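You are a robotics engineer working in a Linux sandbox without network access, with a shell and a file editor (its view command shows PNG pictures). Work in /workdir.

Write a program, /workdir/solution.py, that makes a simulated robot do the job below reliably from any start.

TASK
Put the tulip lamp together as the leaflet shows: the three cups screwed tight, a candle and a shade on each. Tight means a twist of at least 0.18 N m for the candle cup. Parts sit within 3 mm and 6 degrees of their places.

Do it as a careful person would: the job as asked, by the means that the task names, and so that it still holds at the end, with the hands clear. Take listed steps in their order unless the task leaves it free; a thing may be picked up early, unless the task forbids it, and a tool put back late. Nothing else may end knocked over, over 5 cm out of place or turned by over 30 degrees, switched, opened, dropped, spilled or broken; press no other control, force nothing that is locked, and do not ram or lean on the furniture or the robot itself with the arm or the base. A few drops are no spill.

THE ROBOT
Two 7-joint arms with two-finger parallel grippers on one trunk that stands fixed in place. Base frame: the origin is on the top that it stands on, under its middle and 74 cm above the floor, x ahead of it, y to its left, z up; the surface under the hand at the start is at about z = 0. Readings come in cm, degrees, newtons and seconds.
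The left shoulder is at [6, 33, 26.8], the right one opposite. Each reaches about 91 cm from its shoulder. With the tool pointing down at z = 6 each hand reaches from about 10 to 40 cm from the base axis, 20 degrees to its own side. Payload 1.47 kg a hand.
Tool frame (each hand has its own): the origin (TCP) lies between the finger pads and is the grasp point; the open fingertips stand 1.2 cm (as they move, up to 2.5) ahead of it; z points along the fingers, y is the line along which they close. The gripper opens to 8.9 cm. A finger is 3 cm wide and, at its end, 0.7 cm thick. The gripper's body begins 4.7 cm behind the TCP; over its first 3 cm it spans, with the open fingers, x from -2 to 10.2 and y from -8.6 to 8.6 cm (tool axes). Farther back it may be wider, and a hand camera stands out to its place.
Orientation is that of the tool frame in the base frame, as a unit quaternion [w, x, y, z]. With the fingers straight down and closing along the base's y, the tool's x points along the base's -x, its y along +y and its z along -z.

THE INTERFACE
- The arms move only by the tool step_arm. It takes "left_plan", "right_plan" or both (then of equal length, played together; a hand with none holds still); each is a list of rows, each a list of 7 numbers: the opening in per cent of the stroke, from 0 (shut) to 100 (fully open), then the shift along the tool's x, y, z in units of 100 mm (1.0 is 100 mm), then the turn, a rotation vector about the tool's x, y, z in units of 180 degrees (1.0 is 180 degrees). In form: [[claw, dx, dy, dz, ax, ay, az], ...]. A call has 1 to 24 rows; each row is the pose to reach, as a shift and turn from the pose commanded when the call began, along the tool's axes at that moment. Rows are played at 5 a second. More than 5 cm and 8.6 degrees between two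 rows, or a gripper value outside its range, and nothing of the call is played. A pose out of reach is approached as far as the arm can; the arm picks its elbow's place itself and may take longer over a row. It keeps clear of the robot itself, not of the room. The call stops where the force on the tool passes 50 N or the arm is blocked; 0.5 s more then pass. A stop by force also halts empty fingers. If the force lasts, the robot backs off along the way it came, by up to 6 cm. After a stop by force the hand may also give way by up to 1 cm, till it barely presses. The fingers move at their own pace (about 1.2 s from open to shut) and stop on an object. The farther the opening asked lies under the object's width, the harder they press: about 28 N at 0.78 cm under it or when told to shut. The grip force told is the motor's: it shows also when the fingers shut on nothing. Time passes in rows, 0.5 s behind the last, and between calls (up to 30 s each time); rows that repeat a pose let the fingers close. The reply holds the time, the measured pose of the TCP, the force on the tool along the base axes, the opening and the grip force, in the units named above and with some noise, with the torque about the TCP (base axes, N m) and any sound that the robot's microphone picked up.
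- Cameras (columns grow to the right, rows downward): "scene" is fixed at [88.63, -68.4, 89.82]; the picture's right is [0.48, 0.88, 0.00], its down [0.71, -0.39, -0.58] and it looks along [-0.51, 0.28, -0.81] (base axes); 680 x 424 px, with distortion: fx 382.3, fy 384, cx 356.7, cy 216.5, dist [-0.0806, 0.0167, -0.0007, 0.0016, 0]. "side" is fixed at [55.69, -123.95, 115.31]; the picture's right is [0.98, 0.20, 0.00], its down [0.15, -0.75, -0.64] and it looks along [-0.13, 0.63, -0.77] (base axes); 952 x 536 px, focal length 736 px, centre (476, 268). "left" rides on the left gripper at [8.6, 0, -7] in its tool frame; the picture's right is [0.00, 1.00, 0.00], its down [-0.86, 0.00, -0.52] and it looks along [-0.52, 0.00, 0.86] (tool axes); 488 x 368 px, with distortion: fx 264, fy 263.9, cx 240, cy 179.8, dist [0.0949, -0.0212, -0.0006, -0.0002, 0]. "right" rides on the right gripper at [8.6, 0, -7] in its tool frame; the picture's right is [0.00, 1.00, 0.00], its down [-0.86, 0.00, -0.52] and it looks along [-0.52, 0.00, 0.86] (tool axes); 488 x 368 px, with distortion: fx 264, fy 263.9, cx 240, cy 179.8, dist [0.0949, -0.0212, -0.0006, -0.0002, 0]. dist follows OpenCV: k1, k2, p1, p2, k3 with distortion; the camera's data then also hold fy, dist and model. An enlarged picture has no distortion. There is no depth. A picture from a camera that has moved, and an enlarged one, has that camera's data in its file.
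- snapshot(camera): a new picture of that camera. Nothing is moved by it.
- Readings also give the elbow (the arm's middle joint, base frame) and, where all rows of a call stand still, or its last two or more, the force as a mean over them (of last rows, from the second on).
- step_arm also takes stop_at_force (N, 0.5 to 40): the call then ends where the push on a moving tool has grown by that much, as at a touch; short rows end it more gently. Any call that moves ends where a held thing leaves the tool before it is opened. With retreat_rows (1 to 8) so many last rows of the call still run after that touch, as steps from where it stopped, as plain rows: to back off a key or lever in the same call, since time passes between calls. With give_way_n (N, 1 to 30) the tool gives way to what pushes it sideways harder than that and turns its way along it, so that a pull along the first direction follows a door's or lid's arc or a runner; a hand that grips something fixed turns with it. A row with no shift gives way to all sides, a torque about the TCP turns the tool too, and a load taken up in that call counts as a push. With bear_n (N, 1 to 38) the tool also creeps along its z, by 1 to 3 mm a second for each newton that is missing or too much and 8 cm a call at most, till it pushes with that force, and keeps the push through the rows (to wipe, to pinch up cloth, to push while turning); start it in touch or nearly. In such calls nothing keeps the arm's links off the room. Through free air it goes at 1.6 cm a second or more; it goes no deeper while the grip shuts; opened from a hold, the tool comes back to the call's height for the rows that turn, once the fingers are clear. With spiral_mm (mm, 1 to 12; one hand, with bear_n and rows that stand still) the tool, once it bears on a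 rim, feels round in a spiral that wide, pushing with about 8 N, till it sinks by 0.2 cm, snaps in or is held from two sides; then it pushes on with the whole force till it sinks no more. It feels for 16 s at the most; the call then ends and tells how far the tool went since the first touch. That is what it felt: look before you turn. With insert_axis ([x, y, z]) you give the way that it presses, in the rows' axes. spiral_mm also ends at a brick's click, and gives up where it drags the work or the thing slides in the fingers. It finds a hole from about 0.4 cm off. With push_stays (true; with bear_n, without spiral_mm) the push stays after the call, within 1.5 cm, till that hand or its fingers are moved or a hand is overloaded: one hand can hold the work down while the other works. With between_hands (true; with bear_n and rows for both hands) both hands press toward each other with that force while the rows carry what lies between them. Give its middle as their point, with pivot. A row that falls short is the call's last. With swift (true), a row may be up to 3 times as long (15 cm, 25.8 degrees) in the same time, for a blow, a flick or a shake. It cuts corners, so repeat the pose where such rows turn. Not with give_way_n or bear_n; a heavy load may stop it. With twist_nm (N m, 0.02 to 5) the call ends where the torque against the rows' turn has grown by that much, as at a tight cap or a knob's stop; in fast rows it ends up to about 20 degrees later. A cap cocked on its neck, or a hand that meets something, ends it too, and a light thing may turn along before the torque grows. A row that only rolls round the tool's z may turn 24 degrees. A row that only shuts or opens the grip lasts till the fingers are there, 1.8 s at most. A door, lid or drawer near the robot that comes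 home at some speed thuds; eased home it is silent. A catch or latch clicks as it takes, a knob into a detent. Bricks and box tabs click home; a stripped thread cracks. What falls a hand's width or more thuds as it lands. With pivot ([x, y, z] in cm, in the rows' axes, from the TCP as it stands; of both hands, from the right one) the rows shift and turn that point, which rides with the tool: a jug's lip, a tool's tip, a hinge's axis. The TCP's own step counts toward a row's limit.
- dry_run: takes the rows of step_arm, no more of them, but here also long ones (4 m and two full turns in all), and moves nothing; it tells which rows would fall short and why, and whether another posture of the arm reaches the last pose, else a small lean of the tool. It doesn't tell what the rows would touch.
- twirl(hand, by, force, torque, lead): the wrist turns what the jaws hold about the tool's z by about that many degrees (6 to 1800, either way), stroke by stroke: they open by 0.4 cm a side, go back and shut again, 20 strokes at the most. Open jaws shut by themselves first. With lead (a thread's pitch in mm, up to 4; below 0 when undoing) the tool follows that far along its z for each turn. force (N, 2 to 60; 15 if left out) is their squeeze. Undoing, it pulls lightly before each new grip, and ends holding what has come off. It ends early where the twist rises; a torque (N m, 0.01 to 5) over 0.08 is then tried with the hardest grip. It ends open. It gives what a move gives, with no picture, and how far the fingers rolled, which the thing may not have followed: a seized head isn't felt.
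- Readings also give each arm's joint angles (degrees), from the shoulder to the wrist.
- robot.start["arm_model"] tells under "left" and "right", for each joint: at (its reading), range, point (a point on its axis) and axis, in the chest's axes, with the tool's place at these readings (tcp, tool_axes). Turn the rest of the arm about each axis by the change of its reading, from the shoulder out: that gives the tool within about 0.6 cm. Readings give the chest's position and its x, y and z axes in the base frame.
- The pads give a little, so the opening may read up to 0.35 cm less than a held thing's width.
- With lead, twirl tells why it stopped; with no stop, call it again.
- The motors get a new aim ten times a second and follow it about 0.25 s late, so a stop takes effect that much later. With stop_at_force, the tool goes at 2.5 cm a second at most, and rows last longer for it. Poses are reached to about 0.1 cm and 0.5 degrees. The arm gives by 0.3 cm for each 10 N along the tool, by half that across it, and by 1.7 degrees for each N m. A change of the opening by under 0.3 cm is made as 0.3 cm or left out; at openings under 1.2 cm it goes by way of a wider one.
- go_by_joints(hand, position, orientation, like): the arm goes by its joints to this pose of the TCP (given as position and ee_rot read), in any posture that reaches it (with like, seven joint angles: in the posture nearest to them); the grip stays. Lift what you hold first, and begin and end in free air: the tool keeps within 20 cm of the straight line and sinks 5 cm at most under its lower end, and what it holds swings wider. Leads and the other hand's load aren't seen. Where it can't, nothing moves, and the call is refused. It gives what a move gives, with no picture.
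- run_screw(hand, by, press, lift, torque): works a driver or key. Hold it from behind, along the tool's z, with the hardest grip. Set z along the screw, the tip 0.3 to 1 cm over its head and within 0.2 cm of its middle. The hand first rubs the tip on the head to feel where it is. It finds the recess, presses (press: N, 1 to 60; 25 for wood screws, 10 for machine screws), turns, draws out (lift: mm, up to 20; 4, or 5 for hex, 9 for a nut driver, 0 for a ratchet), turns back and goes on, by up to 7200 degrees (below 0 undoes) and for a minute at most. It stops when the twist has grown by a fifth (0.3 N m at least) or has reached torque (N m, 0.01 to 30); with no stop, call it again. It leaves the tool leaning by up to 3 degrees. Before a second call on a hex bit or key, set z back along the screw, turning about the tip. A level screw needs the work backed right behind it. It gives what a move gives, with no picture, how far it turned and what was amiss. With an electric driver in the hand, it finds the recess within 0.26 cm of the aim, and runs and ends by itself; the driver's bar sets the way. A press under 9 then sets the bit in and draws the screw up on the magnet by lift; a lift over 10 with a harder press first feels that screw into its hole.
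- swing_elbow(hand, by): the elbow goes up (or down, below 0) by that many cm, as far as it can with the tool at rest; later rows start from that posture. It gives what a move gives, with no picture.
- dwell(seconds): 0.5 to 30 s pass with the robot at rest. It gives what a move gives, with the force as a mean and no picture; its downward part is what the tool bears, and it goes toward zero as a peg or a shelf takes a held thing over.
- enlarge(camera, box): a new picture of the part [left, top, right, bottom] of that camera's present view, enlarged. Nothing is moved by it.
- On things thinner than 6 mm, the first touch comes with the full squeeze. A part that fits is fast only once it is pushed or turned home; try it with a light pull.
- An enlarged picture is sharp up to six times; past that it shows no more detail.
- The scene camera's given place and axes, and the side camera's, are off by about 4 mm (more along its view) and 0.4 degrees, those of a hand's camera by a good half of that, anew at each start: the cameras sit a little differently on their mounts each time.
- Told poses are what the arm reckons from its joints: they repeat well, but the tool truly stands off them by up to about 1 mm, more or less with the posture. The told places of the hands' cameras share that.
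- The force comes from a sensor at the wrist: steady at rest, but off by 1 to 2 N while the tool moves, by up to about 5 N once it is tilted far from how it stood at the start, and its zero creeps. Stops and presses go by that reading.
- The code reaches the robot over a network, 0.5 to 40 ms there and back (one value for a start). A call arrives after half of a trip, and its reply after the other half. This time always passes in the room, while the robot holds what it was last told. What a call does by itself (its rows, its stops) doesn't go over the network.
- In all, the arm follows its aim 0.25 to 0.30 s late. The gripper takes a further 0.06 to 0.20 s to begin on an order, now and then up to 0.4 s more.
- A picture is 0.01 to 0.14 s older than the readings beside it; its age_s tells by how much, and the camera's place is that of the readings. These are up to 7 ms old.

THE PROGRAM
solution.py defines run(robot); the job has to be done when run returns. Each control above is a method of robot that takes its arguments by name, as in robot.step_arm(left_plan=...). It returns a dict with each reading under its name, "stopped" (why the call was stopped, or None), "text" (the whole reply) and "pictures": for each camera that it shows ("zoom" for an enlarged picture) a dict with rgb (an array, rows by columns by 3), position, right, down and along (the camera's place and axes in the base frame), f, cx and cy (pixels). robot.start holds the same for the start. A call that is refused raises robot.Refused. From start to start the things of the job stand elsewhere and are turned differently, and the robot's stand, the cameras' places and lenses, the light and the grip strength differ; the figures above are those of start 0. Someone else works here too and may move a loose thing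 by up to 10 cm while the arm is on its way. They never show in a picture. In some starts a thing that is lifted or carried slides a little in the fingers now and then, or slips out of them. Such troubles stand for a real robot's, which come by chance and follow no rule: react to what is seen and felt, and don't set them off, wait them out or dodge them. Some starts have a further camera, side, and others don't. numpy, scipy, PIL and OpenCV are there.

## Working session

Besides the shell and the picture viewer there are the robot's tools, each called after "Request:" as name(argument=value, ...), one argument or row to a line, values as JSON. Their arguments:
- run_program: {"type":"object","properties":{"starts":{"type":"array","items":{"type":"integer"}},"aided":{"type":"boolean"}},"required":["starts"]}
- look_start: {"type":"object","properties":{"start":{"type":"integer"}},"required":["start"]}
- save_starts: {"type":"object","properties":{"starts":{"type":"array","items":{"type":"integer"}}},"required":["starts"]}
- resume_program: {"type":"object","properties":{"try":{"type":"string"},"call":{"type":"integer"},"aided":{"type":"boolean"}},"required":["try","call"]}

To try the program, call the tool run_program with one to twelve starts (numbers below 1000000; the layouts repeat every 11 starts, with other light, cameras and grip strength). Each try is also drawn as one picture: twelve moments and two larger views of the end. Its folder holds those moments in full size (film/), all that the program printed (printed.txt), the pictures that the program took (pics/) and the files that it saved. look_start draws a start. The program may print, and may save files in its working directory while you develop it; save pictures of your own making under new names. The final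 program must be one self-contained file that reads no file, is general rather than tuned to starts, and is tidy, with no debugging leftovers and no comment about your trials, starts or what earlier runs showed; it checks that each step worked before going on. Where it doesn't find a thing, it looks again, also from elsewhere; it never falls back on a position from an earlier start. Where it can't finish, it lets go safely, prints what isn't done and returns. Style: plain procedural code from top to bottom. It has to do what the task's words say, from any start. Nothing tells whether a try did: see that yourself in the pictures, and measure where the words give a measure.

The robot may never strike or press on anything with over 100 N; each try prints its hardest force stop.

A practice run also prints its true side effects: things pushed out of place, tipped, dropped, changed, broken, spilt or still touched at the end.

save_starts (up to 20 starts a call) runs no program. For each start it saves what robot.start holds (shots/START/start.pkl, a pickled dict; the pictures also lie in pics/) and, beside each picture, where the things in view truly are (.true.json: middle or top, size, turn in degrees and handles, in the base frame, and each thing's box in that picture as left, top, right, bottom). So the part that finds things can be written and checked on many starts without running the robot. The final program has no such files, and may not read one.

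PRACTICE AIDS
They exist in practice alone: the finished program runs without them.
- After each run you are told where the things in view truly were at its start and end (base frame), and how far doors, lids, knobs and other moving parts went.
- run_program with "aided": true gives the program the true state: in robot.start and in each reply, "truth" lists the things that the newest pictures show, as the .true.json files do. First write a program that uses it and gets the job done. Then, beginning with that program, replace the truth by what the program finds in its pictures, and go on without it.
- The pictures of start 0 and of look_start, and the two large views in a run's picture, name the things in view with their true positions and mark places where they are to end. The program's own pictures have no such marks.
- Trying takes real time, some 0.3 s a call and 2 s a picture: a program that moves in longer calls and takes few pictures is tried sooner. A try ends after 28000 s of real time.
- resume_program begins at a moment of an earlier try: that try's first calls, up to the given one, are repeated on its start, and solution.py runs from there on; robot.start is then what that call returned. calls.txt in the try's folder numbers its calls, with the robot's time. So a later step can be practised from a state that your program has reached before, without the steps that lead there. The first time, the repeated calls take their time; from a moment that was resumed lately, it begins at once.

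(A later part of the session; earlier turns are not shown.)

View /workdir/m1.png

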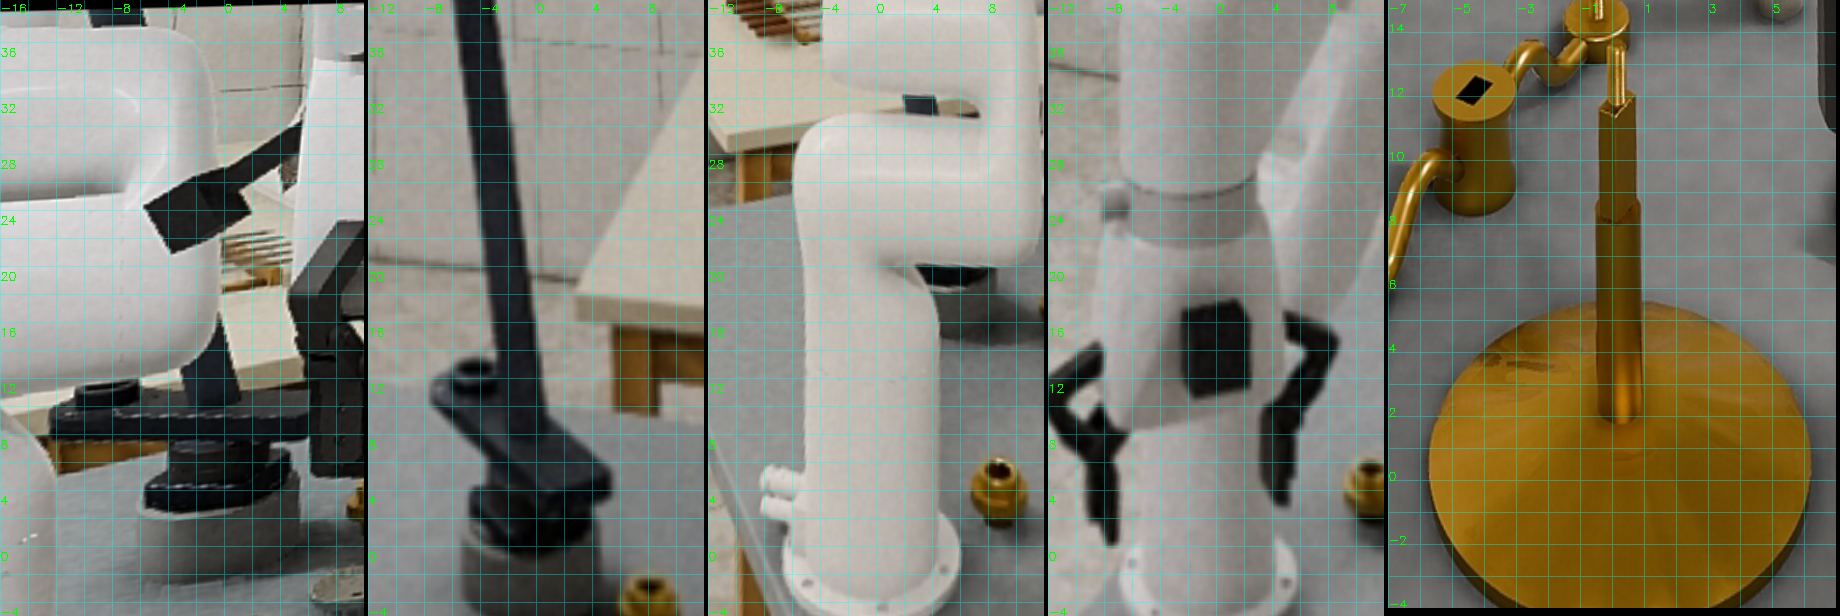

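```bash
mkdir -p /workdir/src; cd /workdir/src; cat > a_head.py <<'EOF'
"""Puts the tulip lamp together: stem, collar, branch, dishes, cups, candles, shades.

Lengths are in cm, angles in degrees, forces in N.  A pose is a point p and a matrix R whose
columns are the axes.  A thing is a dict with its kind and the pose of the middle of its underside.
"""
import cv2
import numpy as np
from scipy.spatial.transform import Rotation

X, Y, Z = np.eye(3)
world = {}


# ---------------------------------------------------------------- small geometry

def turn(axis, degrees):
    return Rotation.from_rotvec(np.asarray(axis, float) * np.radians(degrees)).as_matrix()


def heading(degrees):
    return np.array([np.cos(np.radians(degrees)), np.sin(np.radians(degrees)), 0.0])


def azimuth(v):
    return np.degrees(np.arctan2(v[..., 1], v[..., 0]))


def wrap(degrees):
    return (degrees + 180) % 360 - 180


def unit(v):
    return v / (np.linalg.norm(v, axis=-1, keepdims=True) + 1e-12)


def angle_between(a, b):
    return np.degrees(np.arccos(np.clip(a @ b, -1, 1)))


def turn_onto(a, b):
    """The smallest rotation that takes direction a to direction b."""
    return turn(unit(np.cross(a, b)), angle_between(a, b))


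def level_distance(a, b):
    return np.linalg.norm((a - b)[..., :2], axis=-1)


def tool_down(yaw, lean=0.0):
    """Fingers down and the camera's side towards yaw; a positive lean swings the fingers that way."""
    x = heading(yaw)
    return np.column_stack([x, np.cross(-Z, x), -Z]) @ turn(Y, lean)


EOF
cat > b_shapes.py <<'EOF'
# ---------------------------------------------------------------- shapes

def lathe(profile, creases=(), p=(0, 0, 0), R=np.eye(3)):
    """A solid of revolution.  profile: (radius, height) round its section; creases: corners seen as lines."""
    profile = np.array(profile, float)
    radius, top = profile.max(0)
    section = np.zeros((int(top * 40) + 3, int(radius * 40) + 3), np.uint8)
    outline = np.round(profile * 40 + [0, 1]).astype(np.int32)
    cv2.fillPoly(section, [outline], 1)
    return dict(profile=profile, creases=creases, p=np.array(p, float), R=R,
                half=np.array([radius, radius, top / 2]), section=cv2.erode(section, np.ones((3, 3))) > 0)


def rod(radius, a, b):
    a, b = np.array(a, float), np.array(b, float)
    length = np.linalg.norm(b - a)
    return lathe([(0, 0), (radius, 0), (radius, length), (0, length)], (), a, turn_onto(Z, unit(b - a)))


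def box(size, p=(0, 0, 0), R=np.eye(3)):
    """A box that stands with the middle of its underside at p."""
    return dict(p=np.array(p, float), R=R, half=np.array(size, float) / 2)


def stud(p):
    return lathe([(0, 0), (0.29, 0), (0.29, 1.48), (0.2, 1.6), (0, 1.6)], (), p)


def branch_solids():
    solids = [lathe([(0, 0), (1.35, 0), (1.35, 0.4), (1.15, 0.9), (1.15, 2.5), (1.35, 3.0), (1.35, 3.4), (0, 3.4)], (6,))]
    bends = [(1.1, 1.6), (2.3, 2.35), (3.2, 2.62), (4.0, 2.3), (4.9, 1.1), (5.8, 0.54), (7.3, 0.52)]
    for side in (-1, 1):
        solids += [lathe([(0, 0), (1.3, 0), (1.3, 1.0), (0, 1.0)], (2,), (side * ARM, 0, 0)), stud((side * ARM, 0, 1))]
        solids += [rod(0.4, (side * a[0], 0, a[1]), (side * b[0], 0, b[1])) for a, b in zip(bends, bends[1:])]
    return solids


ARM = 8.5
SHAPES = {
    "stem": [lathe([(0.75, 0), (1.45, 0), (1.45, 0.4), (2.03, 1.3), (2.13, 2.2), (1.53, 3.6), (1.25, 4.5),
                    (1.38, 5.2), (0.75, 5.2)], (0, 1, 7, 8))],
    "collar": [lathe([(0.75, 0), (1.5, 0), (1.7, 0.2), (1.7, 1.0), (1.5, 1.2), (0.75, 1.2)], (0, 5))],
    "branch": branch_solids(),
    "dish": [lathe([(0.33, 0), (1.3, 0), (2.72, 0.45), (2.72, 1.2), (2.52, 1.2), (2.5, 0.6), (1.3, 0.4),
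                    (0.33, 0.4)], (0, 3, 7))],
    "cup": [lathe([(0.33, 0), (1.2, 0), (1.2, 0.8), (2.09, 1.4), (2.09, 2.4), (1.5, 2.4), (1.5, 3.4), (1.3, 3.6),
                   (1.0, 3.6), (1.0, 1.8), (0.33, 1.8)], (0, 1, 4, 8))],
    "candle": [lathe([(0, 0), (0.85, 0), (0.95, 0.2), (0.95, 6.4), (0.38, 7.0), (0, 7.0)])],
    "shade": [lathe([(1.55, 0), (1.88, 0), (1.88, 1.1), (2.55, 2.2), (2.82, 3.6), (2.68, 5.2), (2.33, 6.9),
                     (2.45, 7.6), (2.8, 8.5), (2.55, 8.5), (2.1, 7.0), (2.55, 3.6), (1.55, 1.1)], (0, 1, 8, 9))],
    "foot": [lathe([(0, 0), (6.0, 0), (6.0, 0.5), (1.6, 2.0), (0, 2.0)]),
             lathe([(0, 0), (0.7, 0), (0.7, 6.4), (0, 6.4)], (), (0, 0, 2)),
             box((1.2, 0.7, 3.4), (0, 0, 8.4)), stud((0, 0, 11.8))],
    "block": [box((15.6, 5.0, 2.2))],
    "leaflet": [box((42.0, 0.4, 30.0), (0, -9.5, 0), turn(X, -28))],
    "column": [lathe([(0, 0), (6.4, 0), (6.4, 1.0), (0, 1.0)]), rod(4.8, (0, 0, 0), (0, 0, 32))],
    "trunk": [rod(5.4, (0, 0, 0), (0, 0, 8)), box((21, 5.5, 3.5), (-2, 0, 8)), rod(2.3, (-0.5, 0, 10), (-14, 0, 75))],
}
BULK = dict(SHAPES, branch=[box((19.6, 2.7, 3.4))], leaflet=SHAPES["leaflet"] + [box((42, 14, 9), (0, 3, 0))])


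def thing(kind, p, R=np.eye(3)):
    return dict(kind=kind, p=np.array(p, float), R=R)


def solids_of(things, shapes=SHAPES):
    """The solids of these things, placed in the base frame."""
    return [dict(s, p=t["p"] + t["R"] @ s["p"], R=t["R"] @ s["R"]) for t in things for s in shapes[t["kind"]]]


def height_of(kind):
    return max(s["p"][2] + 2 * s["half"][2] * s["R"][2, 2] for s in SHAPES[kind])


def radius_of(kind):
    return SHAPES[kind][0]["half"][0]


def middle(t):
    return t["p"] + t["R"][:, 2] * height_of(t["kind"]) / 2


def hull_rings(solid, count=24):
    """Rings of points, (rings, count, 3); each two neighbours span one convex piece of the solid."""
    if "profile" in solid:
        around = np.linspace(0, 2 * np.pi, count, endpoint=False)
        r, z = solid["profile"].T[:, :, None]
        local = np.stack([r * np.cos(around), r * np.sin(around), z + 0 * around], -1)
    else:
        local = np.array([[(x, y, z) for x in (-1, 1) for y in (-1, 1)] for z in (0, 2)]) * solid["half"]
    return local @ solid["R"].T + solid["p"]


def distance_to(solid, points):
    """Signed distance from points to the cylinder or box that bounds the solid."""
    local = np.abs((points - solid["p"]) @ solid["R"] - [0, 0, solid["half"][2]])
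    if "profile" in solid:
        local = np.stack([np.hypot(local[..., 0], local[..., 1]), local[..., 2]], -1) - solid["half"][1:]
    else:
        local = local - solid["half"]
    return np.linalg.norm(np.maximum(local, 0), axis=-1) + np.minimum(local.max(-1), 0)


def fingertip(opening):
    """How far the fingertips stand ahead of the TCP at this opening."""
    return np.sqrt(5.5 ** 2 - (opening / 2 - 0.9) ** 2) - 3.0


def finger_solids(p, R, opening):
    solids = []
    for side in (-1, 1):
        for thickness, back in ((0.95, 0.0), (1.5, 0.75), (2.6, 3.4)):
            corner = np.array([0, side * (opening + thickness) / 2, fingertip(opening) - 7])
            solids.append(box((3.1, thickness, 7 - back), p + R @ corner, R))
    return solids


EOF
cat > e_motion.py <<'EOF'
# ---------------------------------------------------------------- the arms

STROKE = 8.89
TRAVEL_MARGIN = 2.0


def call(name, **arguments):
    """Runs a control that moves, and keeps its readings."""
    world["reading"] = getattr(world["robot"], name)(**arguments)
    return world["reading"]


def read(name, hand=None):
    return np.array(world["reading"][f"{hand or world['hand']}_{name}"], float)


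def tool_pose(hand=None):
    return read("position", hand), Rotation.from_quat(np.roll(read("ee_rot", hand), -1)).as_matrix()


def arm_base(hand=None):
    return (np.array(world["model"][hand or world["hand"]]["point"][0]) + world["chest"]) * [1, 1, 0]


def forward(hand, q):
    """For rows of joint angles: the tool's pose, and a point and the axis of each joint."""
    model = world["model"][hand]
    q = np.atleast_2d(q)
    R, shift = np.tile(np.eye(3), (len(q), 1, 1)), np.tile(world["chest"], (len(q), 1))
    points, axes = [], []
    for i in range(7):
        axis, point = unit(np.array(model["axis"][i])), np.array(model["point"][i])
        points.append(R @ point + shift)
        axes.append(R @ axis)
        R = R @ Rotation.from_rotvec(np.radians(q[:, i:i + 1] - model["at"][i]) * axis).as_matrix()
        shift = points[-1] - R @ point
    return R @ model["tcp"] + shift, R @ np.array(model["tool_axes"]).T, np.stack(points, 1), np.stack(axes, 1)


def postures(hand, p, R):
    """Joint angles with the elbow upright for these poses, and whether each is within the joints' ranges."""
    model = world["model"][hand]
    p, R = np.atleast_2d(p), R.reshape(-1, 3, 3)
    sense = np.sign(model["axis"][0][2])
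    bearing = azimuth(p - 25 * R[:, :, 2] - arm_base(hand))
    q = np.tile([0.0, -15, 0, 120, 0, 70, 0], (len(p), 1))
    q[:, 0] = sense * bearing
    q[:, 6] = wrap(sense * (bearing - azimuth(np.cross(R[:, :, 1], -Z))))
    free = [0, 1, 3, 4, 5, 6]
    for _ in range(25):
        at, axes_now, points, axes = forward(hand, q)
        error = np.hstack([p - at, 20 * Rotation.from_matrix(R @ axes_now.transpose(0, 2, 1)).as_rotvec()])
        J = np.concatenate([np.cross(axes, at[:, None] - points), 20 * axes], 2)[:, free]
        step = np.degrees(np.linalg.solve(J @ J.transpose(0, 2, 1) + np.eye(6), J @ error[:, :, None])[:, :, 0])
        q[:, free] += step * np.minimum(1, 20 / (np.abs(step).max(1, keepdims=True) + 1e-9))
    q[:, 6] = wrap(q[:, 6])
    low, high = np.array(model["range"]).T
    inside = ((q > low + 3) & (q < high - 3)).all(1) & (q[:, 3] > 35) & (q[:, 5] > 3)
    return q, inside & (np.linalg.norm(error, axis=1) < 0.1)


def hand_balls(opening):
    """Balls (x, y, z, radius) that cover the hand, in the tool frame; the first twelve are the fingers."""
    y, tip = opening / 2, fingertip(opening)
    balls = [(x, s * (y + 0.45), tip - 0.5, 0.65) for s in (-1, 1) for x in (-1, 1)]
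    balls += [(x, s * (y + 0.7), tip - z, 0.95) for s in (-1, 1) for x in (-0.7, 0.7) for z in (1.7, 3.2)]
    for s in (-1, 1):
        balls += [(0, s * (y + 1.0), tip - 4.8, 1.5), (0, s * (y + 2.8), tip - 6.5, 1.7),
                  (0, s * (y + 2.8), tip - 8.2, 1.7), (0, s * 3, -7, 2.7), (0, s * 2, -10.5, 3.5)]
    balls += [(0, 0, -7, 2.7), (-4, 0, -9.6, 2.7), (8.9, 0, -7.9, 2.9), (5.5, 0, -10.5, 1.6)]
    balls += [(0, 0, -z, 4.8) for z in (14, 18, 22, 25)]
    return np.array(balls)


def arm_balls(points):
    """Balls (N, 6, 4) round the wrist, the forearm and the upper arm."""
    shoulder, elbow, wrist = points[:, 0], points[:, 3], points[:, 4]
    centres = [wrist, (2 * wrist + elbow) / 3, (wrist + 2 * elbow) / 3, elbow, (elbow + shoulder) / 2, shoulder]
    radii = np.tile([6.5, 7, 8, 9, 9, 8], (len(points), 1))
    return np.concatenate([np.stack(centres, 1), radii[:, :, None]], 2)


def body_balls(hand, q, opening):
    p, R, points, _ = forward(hand, q)
    balls = hand_balls(opening)
    placed = p[:, None] + balls[:, :3] @ R.transpose(0, 2, 1)
    placed = np.concatenate([placed, np.tile(balls[None, :, 3:], (len(p), 1, 1))], 2)
    return np.concatenate([placed, arm_balls(points)], 1)


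def part_balls(kind):
    """Balls (x, y, z, radius) that cover a part, in its own frame."""
    if kind == "branch":
        return np.array([(x, 0, 1.7, 2.3) for x in np.linspace(-8.5, 8.5, 7)])
    radius, height = radius_of(kind), height_of(kind)
    if height < radius:
        return np.array([(*(heading(a)[:2] * (radius - 0.8)), height / 2, 1.1) for a in range(0, 360, 40)])
    return np.array([(0, 0, z, radius * 1.1) for z in np.linspace(radius * 0.6, height - radius * 0.6, 5)])


def room_things():
    return world["fixtures"] + world["furniture"] + world["lamp"] + world["loose"]


def clearance(hand, q, opening, held=None, ignore=None):
    """For rows of joint angles: the least distance of the arm, and of what it holds, from everything else."""
    balls = body_balls(hand, q, opening)
    gaps = [(balls[:, 12:, 2] - balls[:, 12:, 3]).min(1)]
    if held:
        p, R, _, _ = forward(hand, q)
        own = part_balls(held["kind"])
        placed = p[:, None] + (own[:, :3] @ held["R"].T + held["p"]) @ R.transpose(0, 2, 1)
        balls = np.concatenate([np.concatenate([placed, np.tile(own[None, :, 3:], (len(p), 1, 1))], 2), balls], 1)
    moving = balls[:, :-2]
    for solid in solids_of([t for t in room_things() if t is not ignore], BULK):
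        gaps.append((distance_to(solid, moving[..., :3]) - moving[..., 3]).min(1))
    other = "left" if hand == "right" else "right"
    others = body_balls(other, read("joint angles", other), STROKE)[0, 12:]
    apart = np.linalg.norm(moving[:, :, None, :3] - others[:, :3], axis=-1) - moving[:, :, None, 3] - others[:, 3]
    gaps.append(apart.min((1, 2)) - 1)
    if world["wall"]:
        normal, offset = world["wall"]
        gaps.append((offset - moving[..., :3] @ normal - moving[..., 3]).min(1))
    return np.min(gaps, 0)


def rows_to(p, R, step=4.0, hand=None):
    """Rows for a straight move from where the tool is; the last ones are shorter."""
    hand = hand or world["hand"]
    start, axes = tool_pose(hand)
    shift, rotation = (p - start) @ axes, Rotation.from_matrix(axes.T @ R).as_rotvec()
    count = int(np.clip(np.ceil(max(np.linalg.norm(shift) / step, np.linalg.norm(rotation) / 0.12)), 1, 24))
    return [[world["claw"][hand]] + [float(v) for v in np.r_[shift / 10, rotation / np.pi] * (i + 1) / count]
            for i in range(count)]


def go(p, R=None, step=4.0, hand=None, **options):
    """A straight move; returns why it stopped, if it did."""
    hand = hand or world["hand"]
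    R = tool_pose(hand)[1] if R is None else R
    return call("step_arm", **{hand + "_plan": rows_to(p, R, step, hand)}, **options)["stopped"]


def set_opening(width):
    world["claw"][world["hand"]] = float(np.clip(100 * width / STROKE, 0, 100))
    call("step_arm", **{world["hand"] + "_plan": [[world["claw"][world["hand"]], 0, 0, 0, 0, 0, 0]]})


def raised_postures(hand, q, height):
    """Postures at this height, with the tool upright, over or near where q has the tool."""
    p, R, _, _ = forward(hand, q)
    base = arm_base(hand)
    reach = np.clip(level_distance(p[0], base), 20, 58)
    spots = [base + r * heading(azimuth(p[0] - base)) + height * Z for r in (reach, (reach + 38) / 2)]
    raised, inside = postures(hand, np.array(spots), np.array([tool_down(azimuth(p[0] - base))] * 2))
    raised[:, 6] = q[6]
    return list(raised[inside])


def path_samples(route):
    pieces = [np.linspace(a, b, int(np.abs(b - a).max() / 3) + 3) for a, b in zip(route, route[1:])]
    return np.vstack(pieces)


def find_route(hand, goal):
    """Postures from the present one to goal whose way is clear, or None."""
    start, opening = read("joint angles", hand), float(read("opening", hand))
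    held = world["held"] if hand == world["hand"] else None
    ends = np.array([start, goal])
    end_points, end_gaps = forward(hand, ends)[0], clearance(hand, ends, opening, held)
    routes = [[start, goal]]
    for height in (22, 30, 38, 45):
        ups, downs = raised_postures(hand, start, height), raised_postures(hand, goal, height)
        routes += [[start, via, goal] for via in ups + downs] + [[start, a, b, goal] for a in ups for b in downs]
    for route in routes:
        q = path_samples(route)
        from_ends = np.linalg.norm(forward(hand, q)[0][:, None] - end_points, axis=2)
        needed = np.minimum(TRAVEL_MARGIN, (end_gaps - 0.4 + 0.2 * from_ends).min(1))
        if (clearance(hand, q, opening, held) >= needed).all():
            return route
    return None


def travel(p, R, hand=None):
    """Takes the tool to this pose by a clear way; returns whether it got there."""
    hand = hand or world["hand"]
    goal, inside = postures(hand, p, R)
    route = find_route(hand, goal[0]) if inside[0] else None
    if route is None:
        return False
    longest = 35 if world["held"] else 70
    hops = []
    for a, b in zip(route, route[1:]):
        count = int(np.abs((b - a) * [1, 1, 1, 1, 0.5, 1, 0.4]).max() / longest) + 1
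        hops += list(np.linspace(a, b, count + 1)[1:])
    for i, q in enumerate(hops):
        at, axes = (p, R) if i == len(hops) - 1 else (value[0] for value in forward(hand, q)[:2])
        try:
            reply = call("go_by_joints", hand=hand, position=at.tolist(), like=q.tolist(),
                         orientation=np.roll(Rotation.from_matrix(axes).as_quat(), 1).tolist())
        except world["robot"].Refused as refusal:
            note("the arm refused a move:", refusal)
            return False
        if reply["stopped"]:
            note("a move was stopped:", reply["stopped"])
            return False
    return True


def note(*words):
    print(f"{world['reading']['time']:7.1f} s ", *words)


EOF
cd /workdir; cat > dev/t_survey.py <<'EOF'
def polar_pose(hand, bearing, reach, height, lean):
    bearing *= 1 if hand == "left" else -1
    return arm_base(hand) + reach * heading(bearing) + height * Z, tool_down(bearing, lean)
def run(robot):
    import json
    start = robot.start
    world.update(robot=robot, reading=start, model=start["arm_model"], chest=np.array(start["chest position"]),
                 claw=dict(left=100.0, right=100.0), held=None, wall=None, furniture=[], lamp=[], loose=[])
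    hand = world["hand"] = "left" if start["left_position"][1] + start["right_position"][1] > 0 else "right"
    idle = "left" if hand == "right" else "right"
    world["fixtures"] = [thing("trunk", [0, 0, 0])] + [thing("column", arm_base(h)) for h in ("left", "right")]
    for h in (idle, hand):
        p, R = tool_pose(h); go(p * [1, 1, 0] + 37 * Z, R, hand=h)
    print(travel(*polar_pose(idle, 0, 16, 42, 0), hand=idle))
    truth = {}
    def keep(r):
        t = r.get("truth") or []
        for x in (t["things"] if isinstance(t, dict) else t): truth[str((x["name"], x["centre"]))] = x
    for v in [(22, 58, 34, 35), (-12, 56, 34, 30), (25, 27, 34, 12), (-30, 27, 34, 12), (-65, 46, 34, 25), (-80, 26, 34, 12), (-125, 20, 36, 0)]:
        ok = travel(*polar_pose(hand, *v))
        if not ok: print(v, ok)
        call("dwell", seconds=0.5)
        keep(robot.snapshot(camera=hand))
        for b in ([0,0,264,200],[224,0,488,200],[0,150,264,350],[224,150,488,350]): keep(robot.enlarge(camera=hand, box=b))
    json.dump(list(truth.values()), open("truth.json", "w"))
EOF
cat src/a_head.py src/b_shapes.py src/e_motion.py dev/t_survey.py > solution.py
```

```text
(no output)
```

Request:
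run_program(
  starts=[0,4,7],
  aided=true,
)

```text
start 0: the program ran to its end; ended at 29 s after 52 calls; force stops 0; side effects: none; picture: runs/011_start0/film.png
truly, at the start (base frame, cm): red stem middle [79.9, -43.1, 2.6], turned -57.0 degrees; brass collar middle [13.9, -28.2, 0.6], turned 6.0 degrees; brass branch middle [44.7, -21.7, 1.7], turned -52.0 degrees; drip dish middle [28.2, -48.0, 0.6], turned 164.0 degrees; white candle middle [29.4, -16.7, 3.5], turned 156.0 degrees; tulip shade middle [70.6, -41.3, 4.3], turned -55.0 degrees; drip dish middle [24.3, -12.4, 0.6], turned 72.0 degrees; white candle middle [51.0, -18.7, 3.5], turned 18.0 degrees; tulip shade middle [54.0, -34.0, 4.3], turned -51.0 degrees; drip dish middle [6.5, -13.6, 0.6], turned 19.0 degrees; white candle middle [59.2, -27.4, 3.5], turned 82.0 degrees; tulip shade middle [63.2, -54.0, 4.3], turned 163.0 degrees; candle cup middle [23.8, -34.3, 1.8], turned 100.0 degrees; candle cup middle [27.9, -1.9, 1.8], turned 90.0 degrees; candle cup middle [13.4, 4.0, 1.8], turned -90.0 degrees; lamp leaflet middle [62.4, -9.3, 13.3], turned -50.0 degrees
truly, at the end (base frame, cm): red stem middle [79.9, -43.1, 2.6], turned -57.0 degrees; brass collar middle [13.9, -28.2, 0.6], turned 6.0 degrees; brass branch middle [44.7, -21.7, 1.7], turned -52.0 degrees; drip dish middle [28.2, -48.0, 0.6], turned 164.0 degrees; white candle middle [29.4, -16.7, 3.5], turned 156.0 degrees; tulip shade middle [70.6, -41.3, 4.3], turned -55.0 degrees; drip dish middle [24.3, -12.4, 0.6], turned 72.0 degrees; white candle middle [51.0, -18.7, 3.5], turned 18.0 degrees; tulip shade middle [54.0, -34.0, 4.3], turned -51.0 degrees; drip dish middle [6.5, -13.6, 0.6],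 turned 19.0 degrees; white candle middle [59.2, -27.4, 3.5], turned 82.0 degrees; tulip shade middle [63.2, -54.0, 4.3], turned 163.0 degrees; candle cup middle [23.8, -34.3, 1.8], turned 100.0 degrees; candle cup middle [27.9, -1.9, 1.8], turned 90.0 degrees; candle cup middle [13.4, 4.0, 1.8], turned -90.0 degrees
True
(-125, 20, 36, 0) False

start 4: the program ran to its end; ended at 28 s after 51 calls; force stops 0; side effects: none; picture: runs/011_start4/film.png
truly, at the start (base frame, cm): red stem middle [11.3, -1.9, 2.6], turned 119.0 degrees; brass collar middle [67.0, 43.9, 0.6], turned 123.0 degrees; brass branch middle [41.3, 14.1, 1.7], turned -127.0 degrees; drip dish middle [31.8, 48.4, 0.6], turned -117.0 degrees; white candle middle [14.2, -8.5, 3.5], turned -114.0 degrees; tulip shade middle [27.4, 0.2, 4.3], turned -41.0 degrees; drip dish middle [53.1, 25.3, 0.6], turned 105.0 degrees; white candle middle [30.6, -16.2, 3.5], turned 146.0 degrees; tulip shade middle [-4.3, 20.6, 4.3], turned -155.0 degrees; drip dish middle [22.3, 32.9, 0.6], turned -153.0 degrees; white candle middle [37.2, 30.4, 3.5], turned -134.0 degrees; tulip shade middle [3.5, -9.9, 4.3], turned -119.0 degrees; candle cup middle [45.7, 34.5, 1.8], turned 178.0 degrees; candle cup middle [17.5, 26.6, 1.8], turned -50.0 degrees; candle cup middle [58.9, 50.7, 1.8], turned -159.0 degrees; lamp leaflet middle [51.8, -1.1, 13.3], turned -138.0 degrees
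truly, at the end (base frame, cm): red stem middle [11.3, -1.9, 2.6], turned 119.0 degrees; brass collar middle [67.0, 43.9, 0.6], turned 123.0 degrees; brass branch middle [41.3, 14.1, 1.7], turned -127.0 degrees; drip dish middle [31.8, 48.4, 0.6], turned -117.0 degrees; white candle middle [14.2, -8.5, 3.5], turned -114.0 degrees; tulip shade middle [27.4, 0.2, 4.3], turned -41.0 degrees; drip dish middle [53.1, 25.3, 0.6], turned 105.0 degrees; white candle middle [30.6, -16.2, 3.5], turned 146.0 degrees; tulip shade middle [-4.3, 20.6, 4.3], turned -155.0 degrees; drip dish middle [22.3, 32.9, 0.6], turned -153.0 degrees; white candle middle [37.2, 30.4, 3.5], turned -134.0 degrees; tulip shade middle [3.5, -9.9, 4.3], turned -119.0 degrees; candle cup middle [45.7, 34.5, 1.8], turned 178.0 degrees; candle cup middle [17.5, 26.6, 1.8], turned -50.0 degrees; candle cup middle [58.9, 50.7, 1.8], turned -159.0 degrees; candle block middle [12.0, 9.9, 1.1], turned -135.0 degrees
True
(-125, 20, 36, 0) False

start 7: the program ran to its end; ended at 29 s after 51 calls; force stops 0; side effects: none; picture: runs/011_start7/film.png
truly, at the start (base frame, cm): red stem middle [62.8, -43.8, 2.6], turned 125.0 degrees; brass collar middle [19.7, 5.8, 0.6], turned 130.0 degrees; brass branch middle [43.5, -19.7, 1.7], turned -32.0 degrees; drip dish middle [25.8, -20.9, 0.6], turned 77.0 degrees; white candle middle [16.3, -23.8, 1.0], turned -57.0 degrees; tulip shade middle [30.9, -41.0, 4.3], turned -117.0 degrees; drip dish middle [13.5, -0.8, 0.6], turned 137.0 degrees; white candle middle [49.2, -54.3, 3.5], turned -3.0 degrees; tulip shade middle [58.3, -32.4, 4.3], turned -61.0 degrees; drip dish middle [18.3, -34.2, 0.6], turned 128.0 degrees;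 white candle middle [51.0, -39.0, 3.5], turned -110.0 degrees; tulip shade middle [53.9, -63.8, 4.3], turned -107.0 degrees; candle cup middle [33.7, -3.1, 1.8], turned 96.0 degrees; candle cup middle [11.6, 15.3, 1.8], turned -114.0 degrees; candle cup middle [27.2, 4.5, 1.8], turned 75.0 degrees; lamp leaflet middle [53.4, -0.6, 13.3], turned -43.0 degrees
truly, at the end (base frame, cm): red stem middle [62.8, -43.8, 2.6], turned 125.0 degrees; brass collar middle [19.7, 5.8, 0.6], turned 130.0 degrees; brass branch middle [43.5, -19.7, 1.7], turned -32.0 degrees; drip dish middle [25.8, -20.9, 0.6], turned 77.0 degrees; white candle middle [16.3, -23.8, 1.0], turned -57.0 degrees; tulip shade middle [30.9, -41.0, 4.3], turned -117.0 degrees; drip dish middle [13.5, -0.8, 0.6], turned 137.0 degrees; white candle middle [49.2, -54.3, 3.5], turned -3.0 degrees; tulip shade middle [58.3, -32.4, 4.3], turned -61.0 degrees; drip dish middle [18.3, -34.2, 0.6], turned 128.0 degrees; white candle middle [51.0, -39.0, 3.5], turned -110.0 degrees; tulip shade middle [53.9, -63.8, 4.3], turned -107.0 degrees; candle cup middle [33.7, -3.1, 1.8], turned 96.0 degrees; candle cup middle [11.6, 15.3, 1.8], turned -114.0 degrees; candle cup middle [27.2, 4.5, 1.8], turned 75.0 degrees
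True
(-125, 20, 36, 0) False
```

```bash
cd /workdir; ls; ls src dev runs
```

```text
dev
m1.png
m2.png
pics
runs
shots
solution.py
src
start0
dev:
base0.py
grid.py
kin0.py
model10.py
mont.py
ortho.py
parts1.pkl
parts2.pkl
t1.py
t_survey.py

runs:
002_start10
003_start10
004_start10
005_start10
006_start10
007_start10
008_start10
009_start10
010_start10
011_start0
011_start4
011_start7

src:
a_head.py
b_shapes.py
e_motion.py
```

```bash
cd /workdir; cat src/a_head.py src/b_shapes.py
```

```text
"""Puts the tulip lamp together: stem, collar, branch, dishes, cups, candles, shades.

Lengths are in cm, angles in degrees, forces in N.  A pose is a point p and a matrix R whose
columns are the axes.  A thing is a dict with its kind and the pose of the middle of its underside.
"""
import cv2
import numpy as np
from scipy.spatial.transform import Rotation

X, Y, Z = np.eye(3)
world = {}


# ---------------------------------------------------------------- small geometry

def turn(axis, degrees):
    return Rotation.from_rotvec(np.asarray(axis, float) * np.radians(degrees)).as_matrix()


def heading(degrees):
    return np.array([np.cos(np.radians(degrees)), np.sin(np.radians(degrees)), 0.0])


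def azimuth(v):
    return np.degrees(np.arctan2(v[..., 1], v[..., 0]))


def wrap(degrees):
    return (degrees + 180) % 360 - 180


def unit(v):
    return v / (np.linalg.norm(v, axis=-1, keepdims=True) + 1e-12)


def angle_between(a, b):
    return np.degrees(np.arccos(np.clip(a @ b, -1, 1)))


def turn_onto(a, b):
    """The smallest rotation that takes direction a to direction b."""
    return turn(unit(np.cross(a, b)), angle_between(a, b))


def level_distance(a, b):
    return np.linalg.norm((a - b)[..., :2], axis=-1)


def tool_down(yaw, lean=0.0):
    """Fingers down and the camera's side towards yaw; a positive lean swings the fingers that way."""
    x = heading(yaw)
    return np.column_stack([x, np.cross(-Z, x), -Z]) @ turn(Y, lean)


# ---------------------------------------------------------------- shapes

def lathe(profile, creases=(), p=(0, 0, 0), R=np.eye(3)):
    """A solid of revolution.  profile: (radius, height) round its section; creases: corners seen as lines."""
    profile = np.array(profile, float)
    radius, top = profile.max(0)
    section = np.zeros((int(top * 40) + 3, int(radius * 40) + 3), np.uint8)
    outline = np.round(profile * 40 + [0, 1]).astype(np.int32)
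    cv2.fillPoly(section, [outline], 1)
    return dict(profile=profile, creases=creases, p=np.array(p, float), R=R,
                half=np.array([radius, radius, top / 2]), section=cv2.erode(section, np.ones((3, 3))) > 0)


def rod(radius, a, b):
    a, b = np.array(a, float), np.array(b, float)
    length = np.linalg.norm(b - a)
    return lathe([(0, 0), (radius, 0), (radius, length), (0, length)], (), a, turn_onto(Z, unit(b - a)))


def box(size, p=(0, 0, 0), R=np.eye(3)):
    """A box that stands with the middle of its underside at p."""
    return dict(p=np.array(p, float), R=R, half=np.array(size, float) / 2)


def stud(p):
    return lathe([(0, 0), (0.29, 0), (0.29, 1.48), (0.2, 1.6), (0, 1.6)], (), p)


def branch_solids():
    solids = [lathe([(0, 0), (1.35, 0), (1.35, 0.4), (1.15, 0.9), (1.15, 2.5), (1.35, 3.0), (1.35, 3.4), (0, 3.4)], (6,))]
    bends = [(1.1, 1.6), (2.3, 2.35), (3.2, 2.62), (4.0, 2.3), (4.9, 1.1), (5.8, 0.54), (7.3, 0.52)]
    for side in (-1, 1):
        solids += [lathe([(0, 0), (1.3, 0), (1.3, 1.0), (0, 1.0)], (2,), (side * ARM, 0, 0)), stud((side * ARM, 0, 1))]
        solids += [rod(0.4, (side * a[0], 0, a[1]), (side * b[0], 0, b[1])) for a, b in zip(bends, bends[1:])]
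    return solids


ARM = 8.5
SHAPES = {
    "stem": [lathe([(0.75, 0), (1.45, 0), (1.45, 0.4), (2.03, 1.3), (2.13, 2.2), (1.53, 3.6), (1.25, 4.5),
                    (1.38, 5.2), (0.75, 5.2)], (0, 1, 7, 8))],
    "collar": [lathe([(0.75, 0), (1.5, 0), (1.7, 0.2), (1.7, 1.0), (1.5, 1.2), (0.75, 1.2)], (0, 5))],
    "branch": branch_solids(),
    "dish": [lathe([(0.33, 0), (1.3, 0), (2.72, 0.45), (2.72, 1.2), (2.52, 1.2), (2.5, 0.6), (1.3, 0.4),
                    (0.33, 0.4)], (0, 3, 7))],
    "cup": [lathe([(0.33, 0), (1.2, 0), (1.2, 0.8), (2.09, 1.4), (2.09, 2.4), (1.5, 2.4), (1.5, 3.4), (1.3, 3.6),
                   (1.0, 3.6), (1.0, 1.8), (0.33, 1.8)], (0, 1, 4, 8))],
    "candle": [lathe([(0, 0), (0.85, 0), (0.95, 0.2), (0.95, 6.4), (0.38, 7.0), (0, 7.0)])],
    "shade": [lathe([(1.55, 0), (1.88, 0), (1.88, 1.1), (2.55, 2.2), (2.82, 3.6), (2.68, 5.2), (2.33, 6.9),
                     (2.45, 7.6), (2.8, 8.5), (2.55, 8.5), (2.1, 7.0), (2.55, 3.6), (1.55, 1.1)], (0, 1, 8, 9))],
    "foot": [lathe([(0, 0), (6.0, 0), (6.0, 0.5), (1.6, 2.0), (0, 2.0)]),
             lathe([(0, 0), (0.7, 0), (0.7, 6.4), (0, 6.4)], (), (0, 0, 2)),
             box((1.2, 0.7, 3.4), (0, 0, 8.4)), stud((0, 0, 11.8))],
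    "block": [box((15.6, 5.0, 2.2))],
    "leaflet": [box((42.0, 0.4, 30.0), (0, -9.5, 0), turn(X, -28))],
    "column": [lathe([(0, 0), (6.4, 0), (6.4, 1.0), (0, 1.0)]), rod(4.8, (0, 0, 0), (0, 0, 32))],
    "trunk": [rod(5.4, (0, 0, 0), (0, 0, 8)), box((21, 5.5, 3.5), (-2, 0, 8)), rod(2.3, (-0.5, 0, 10), (-14, 0, 75))],
}
BULK = dict(SHAPES, branch=[box((19.6, 2.7, 3.4))], leaflet=SHAPES["leaflet"] + [box((42, 14, 9), (0, 3, 0))])


def thing(kind, p, R=np.eye(3)):
    return dict(kind=kind, p=np.array(p, float), R=R)


def solids_of(things, shapes=SHAPES):
    """The solids of these things, placed in the base frame."""
    return [dict(s, p=t["p"] + t["R"] @ s["p"], R=t["R"] @ s["R"]) for t in things for s in shapes[t["kind"]]]


def height_of(kind):
    return max(s["p"][2] + 2 * s["half"][2] * s["R"][2, 2] for s in SHAPES[kind])


def radius_of(kind):
    return SHAPES[kind][0]["half"][0]


def middle(t):
    return t["p"] + t["R"][:, 2] * height_of(t["kind"]) / 2


def hull_rings(solid, count=24):
    """Rings of points, (rings, count, 3); each two neighbours span one convex piece of the solid."""
    if "profile" in solid:
        around = np.linspace(0, 2 * np.pi, count, endpoint=False)
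        r, z = solid["profile"].T[:, :, None]
        local = np.stack([r * np.cos(around), r * np.sin(around), z + 0 * around], -1)
    else:
        local = np.array([[(x, y, z) for x in (-1, 1) for y in (-1, 1)] for z in (0, 2)]) * solid["half"]
    return local @ solid["R"].T + solid["p"]


def distance_to(solid, points):
    """Signed distance from points to the cylinder or box that bounds the solid."""
    local = np.abs((points - solid["p"]) @ solid["R"] - [0, 0, solid["half"][2]])
    if "profile" in solid:
        local = np.stack([np.hypot(local[..., 0], local[..., 1]), local[..., 2]], -1) - solid["half"][1:]
    else:
        local = local - solid["half"]
    return np.linalg.norm(np.maximum(local, 0), axis=-1) + np.minimum(local.max(-1), 0)


def fingertip(opening):
    """How far the fingertips stand ahead of the TCP at this opening."""
    return np.sqrt(5.5 ** 2 - (opening / 2 - 0.9) ** 2) - 3.0


def finger_solids(p, R, opening):
    solids = []
    for side in (-1, 1):
        for thickness, back in ((0.95, 0.0), (1.5, 0.75), (2.6, 3.4)):
            corner = np.array([0, side * (opening + thickness) / 2, fingertip(opening) - 7])
            solids.append(box((3.1, thickness, 7 - back), p + R @ corner, R))
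    return solids
```

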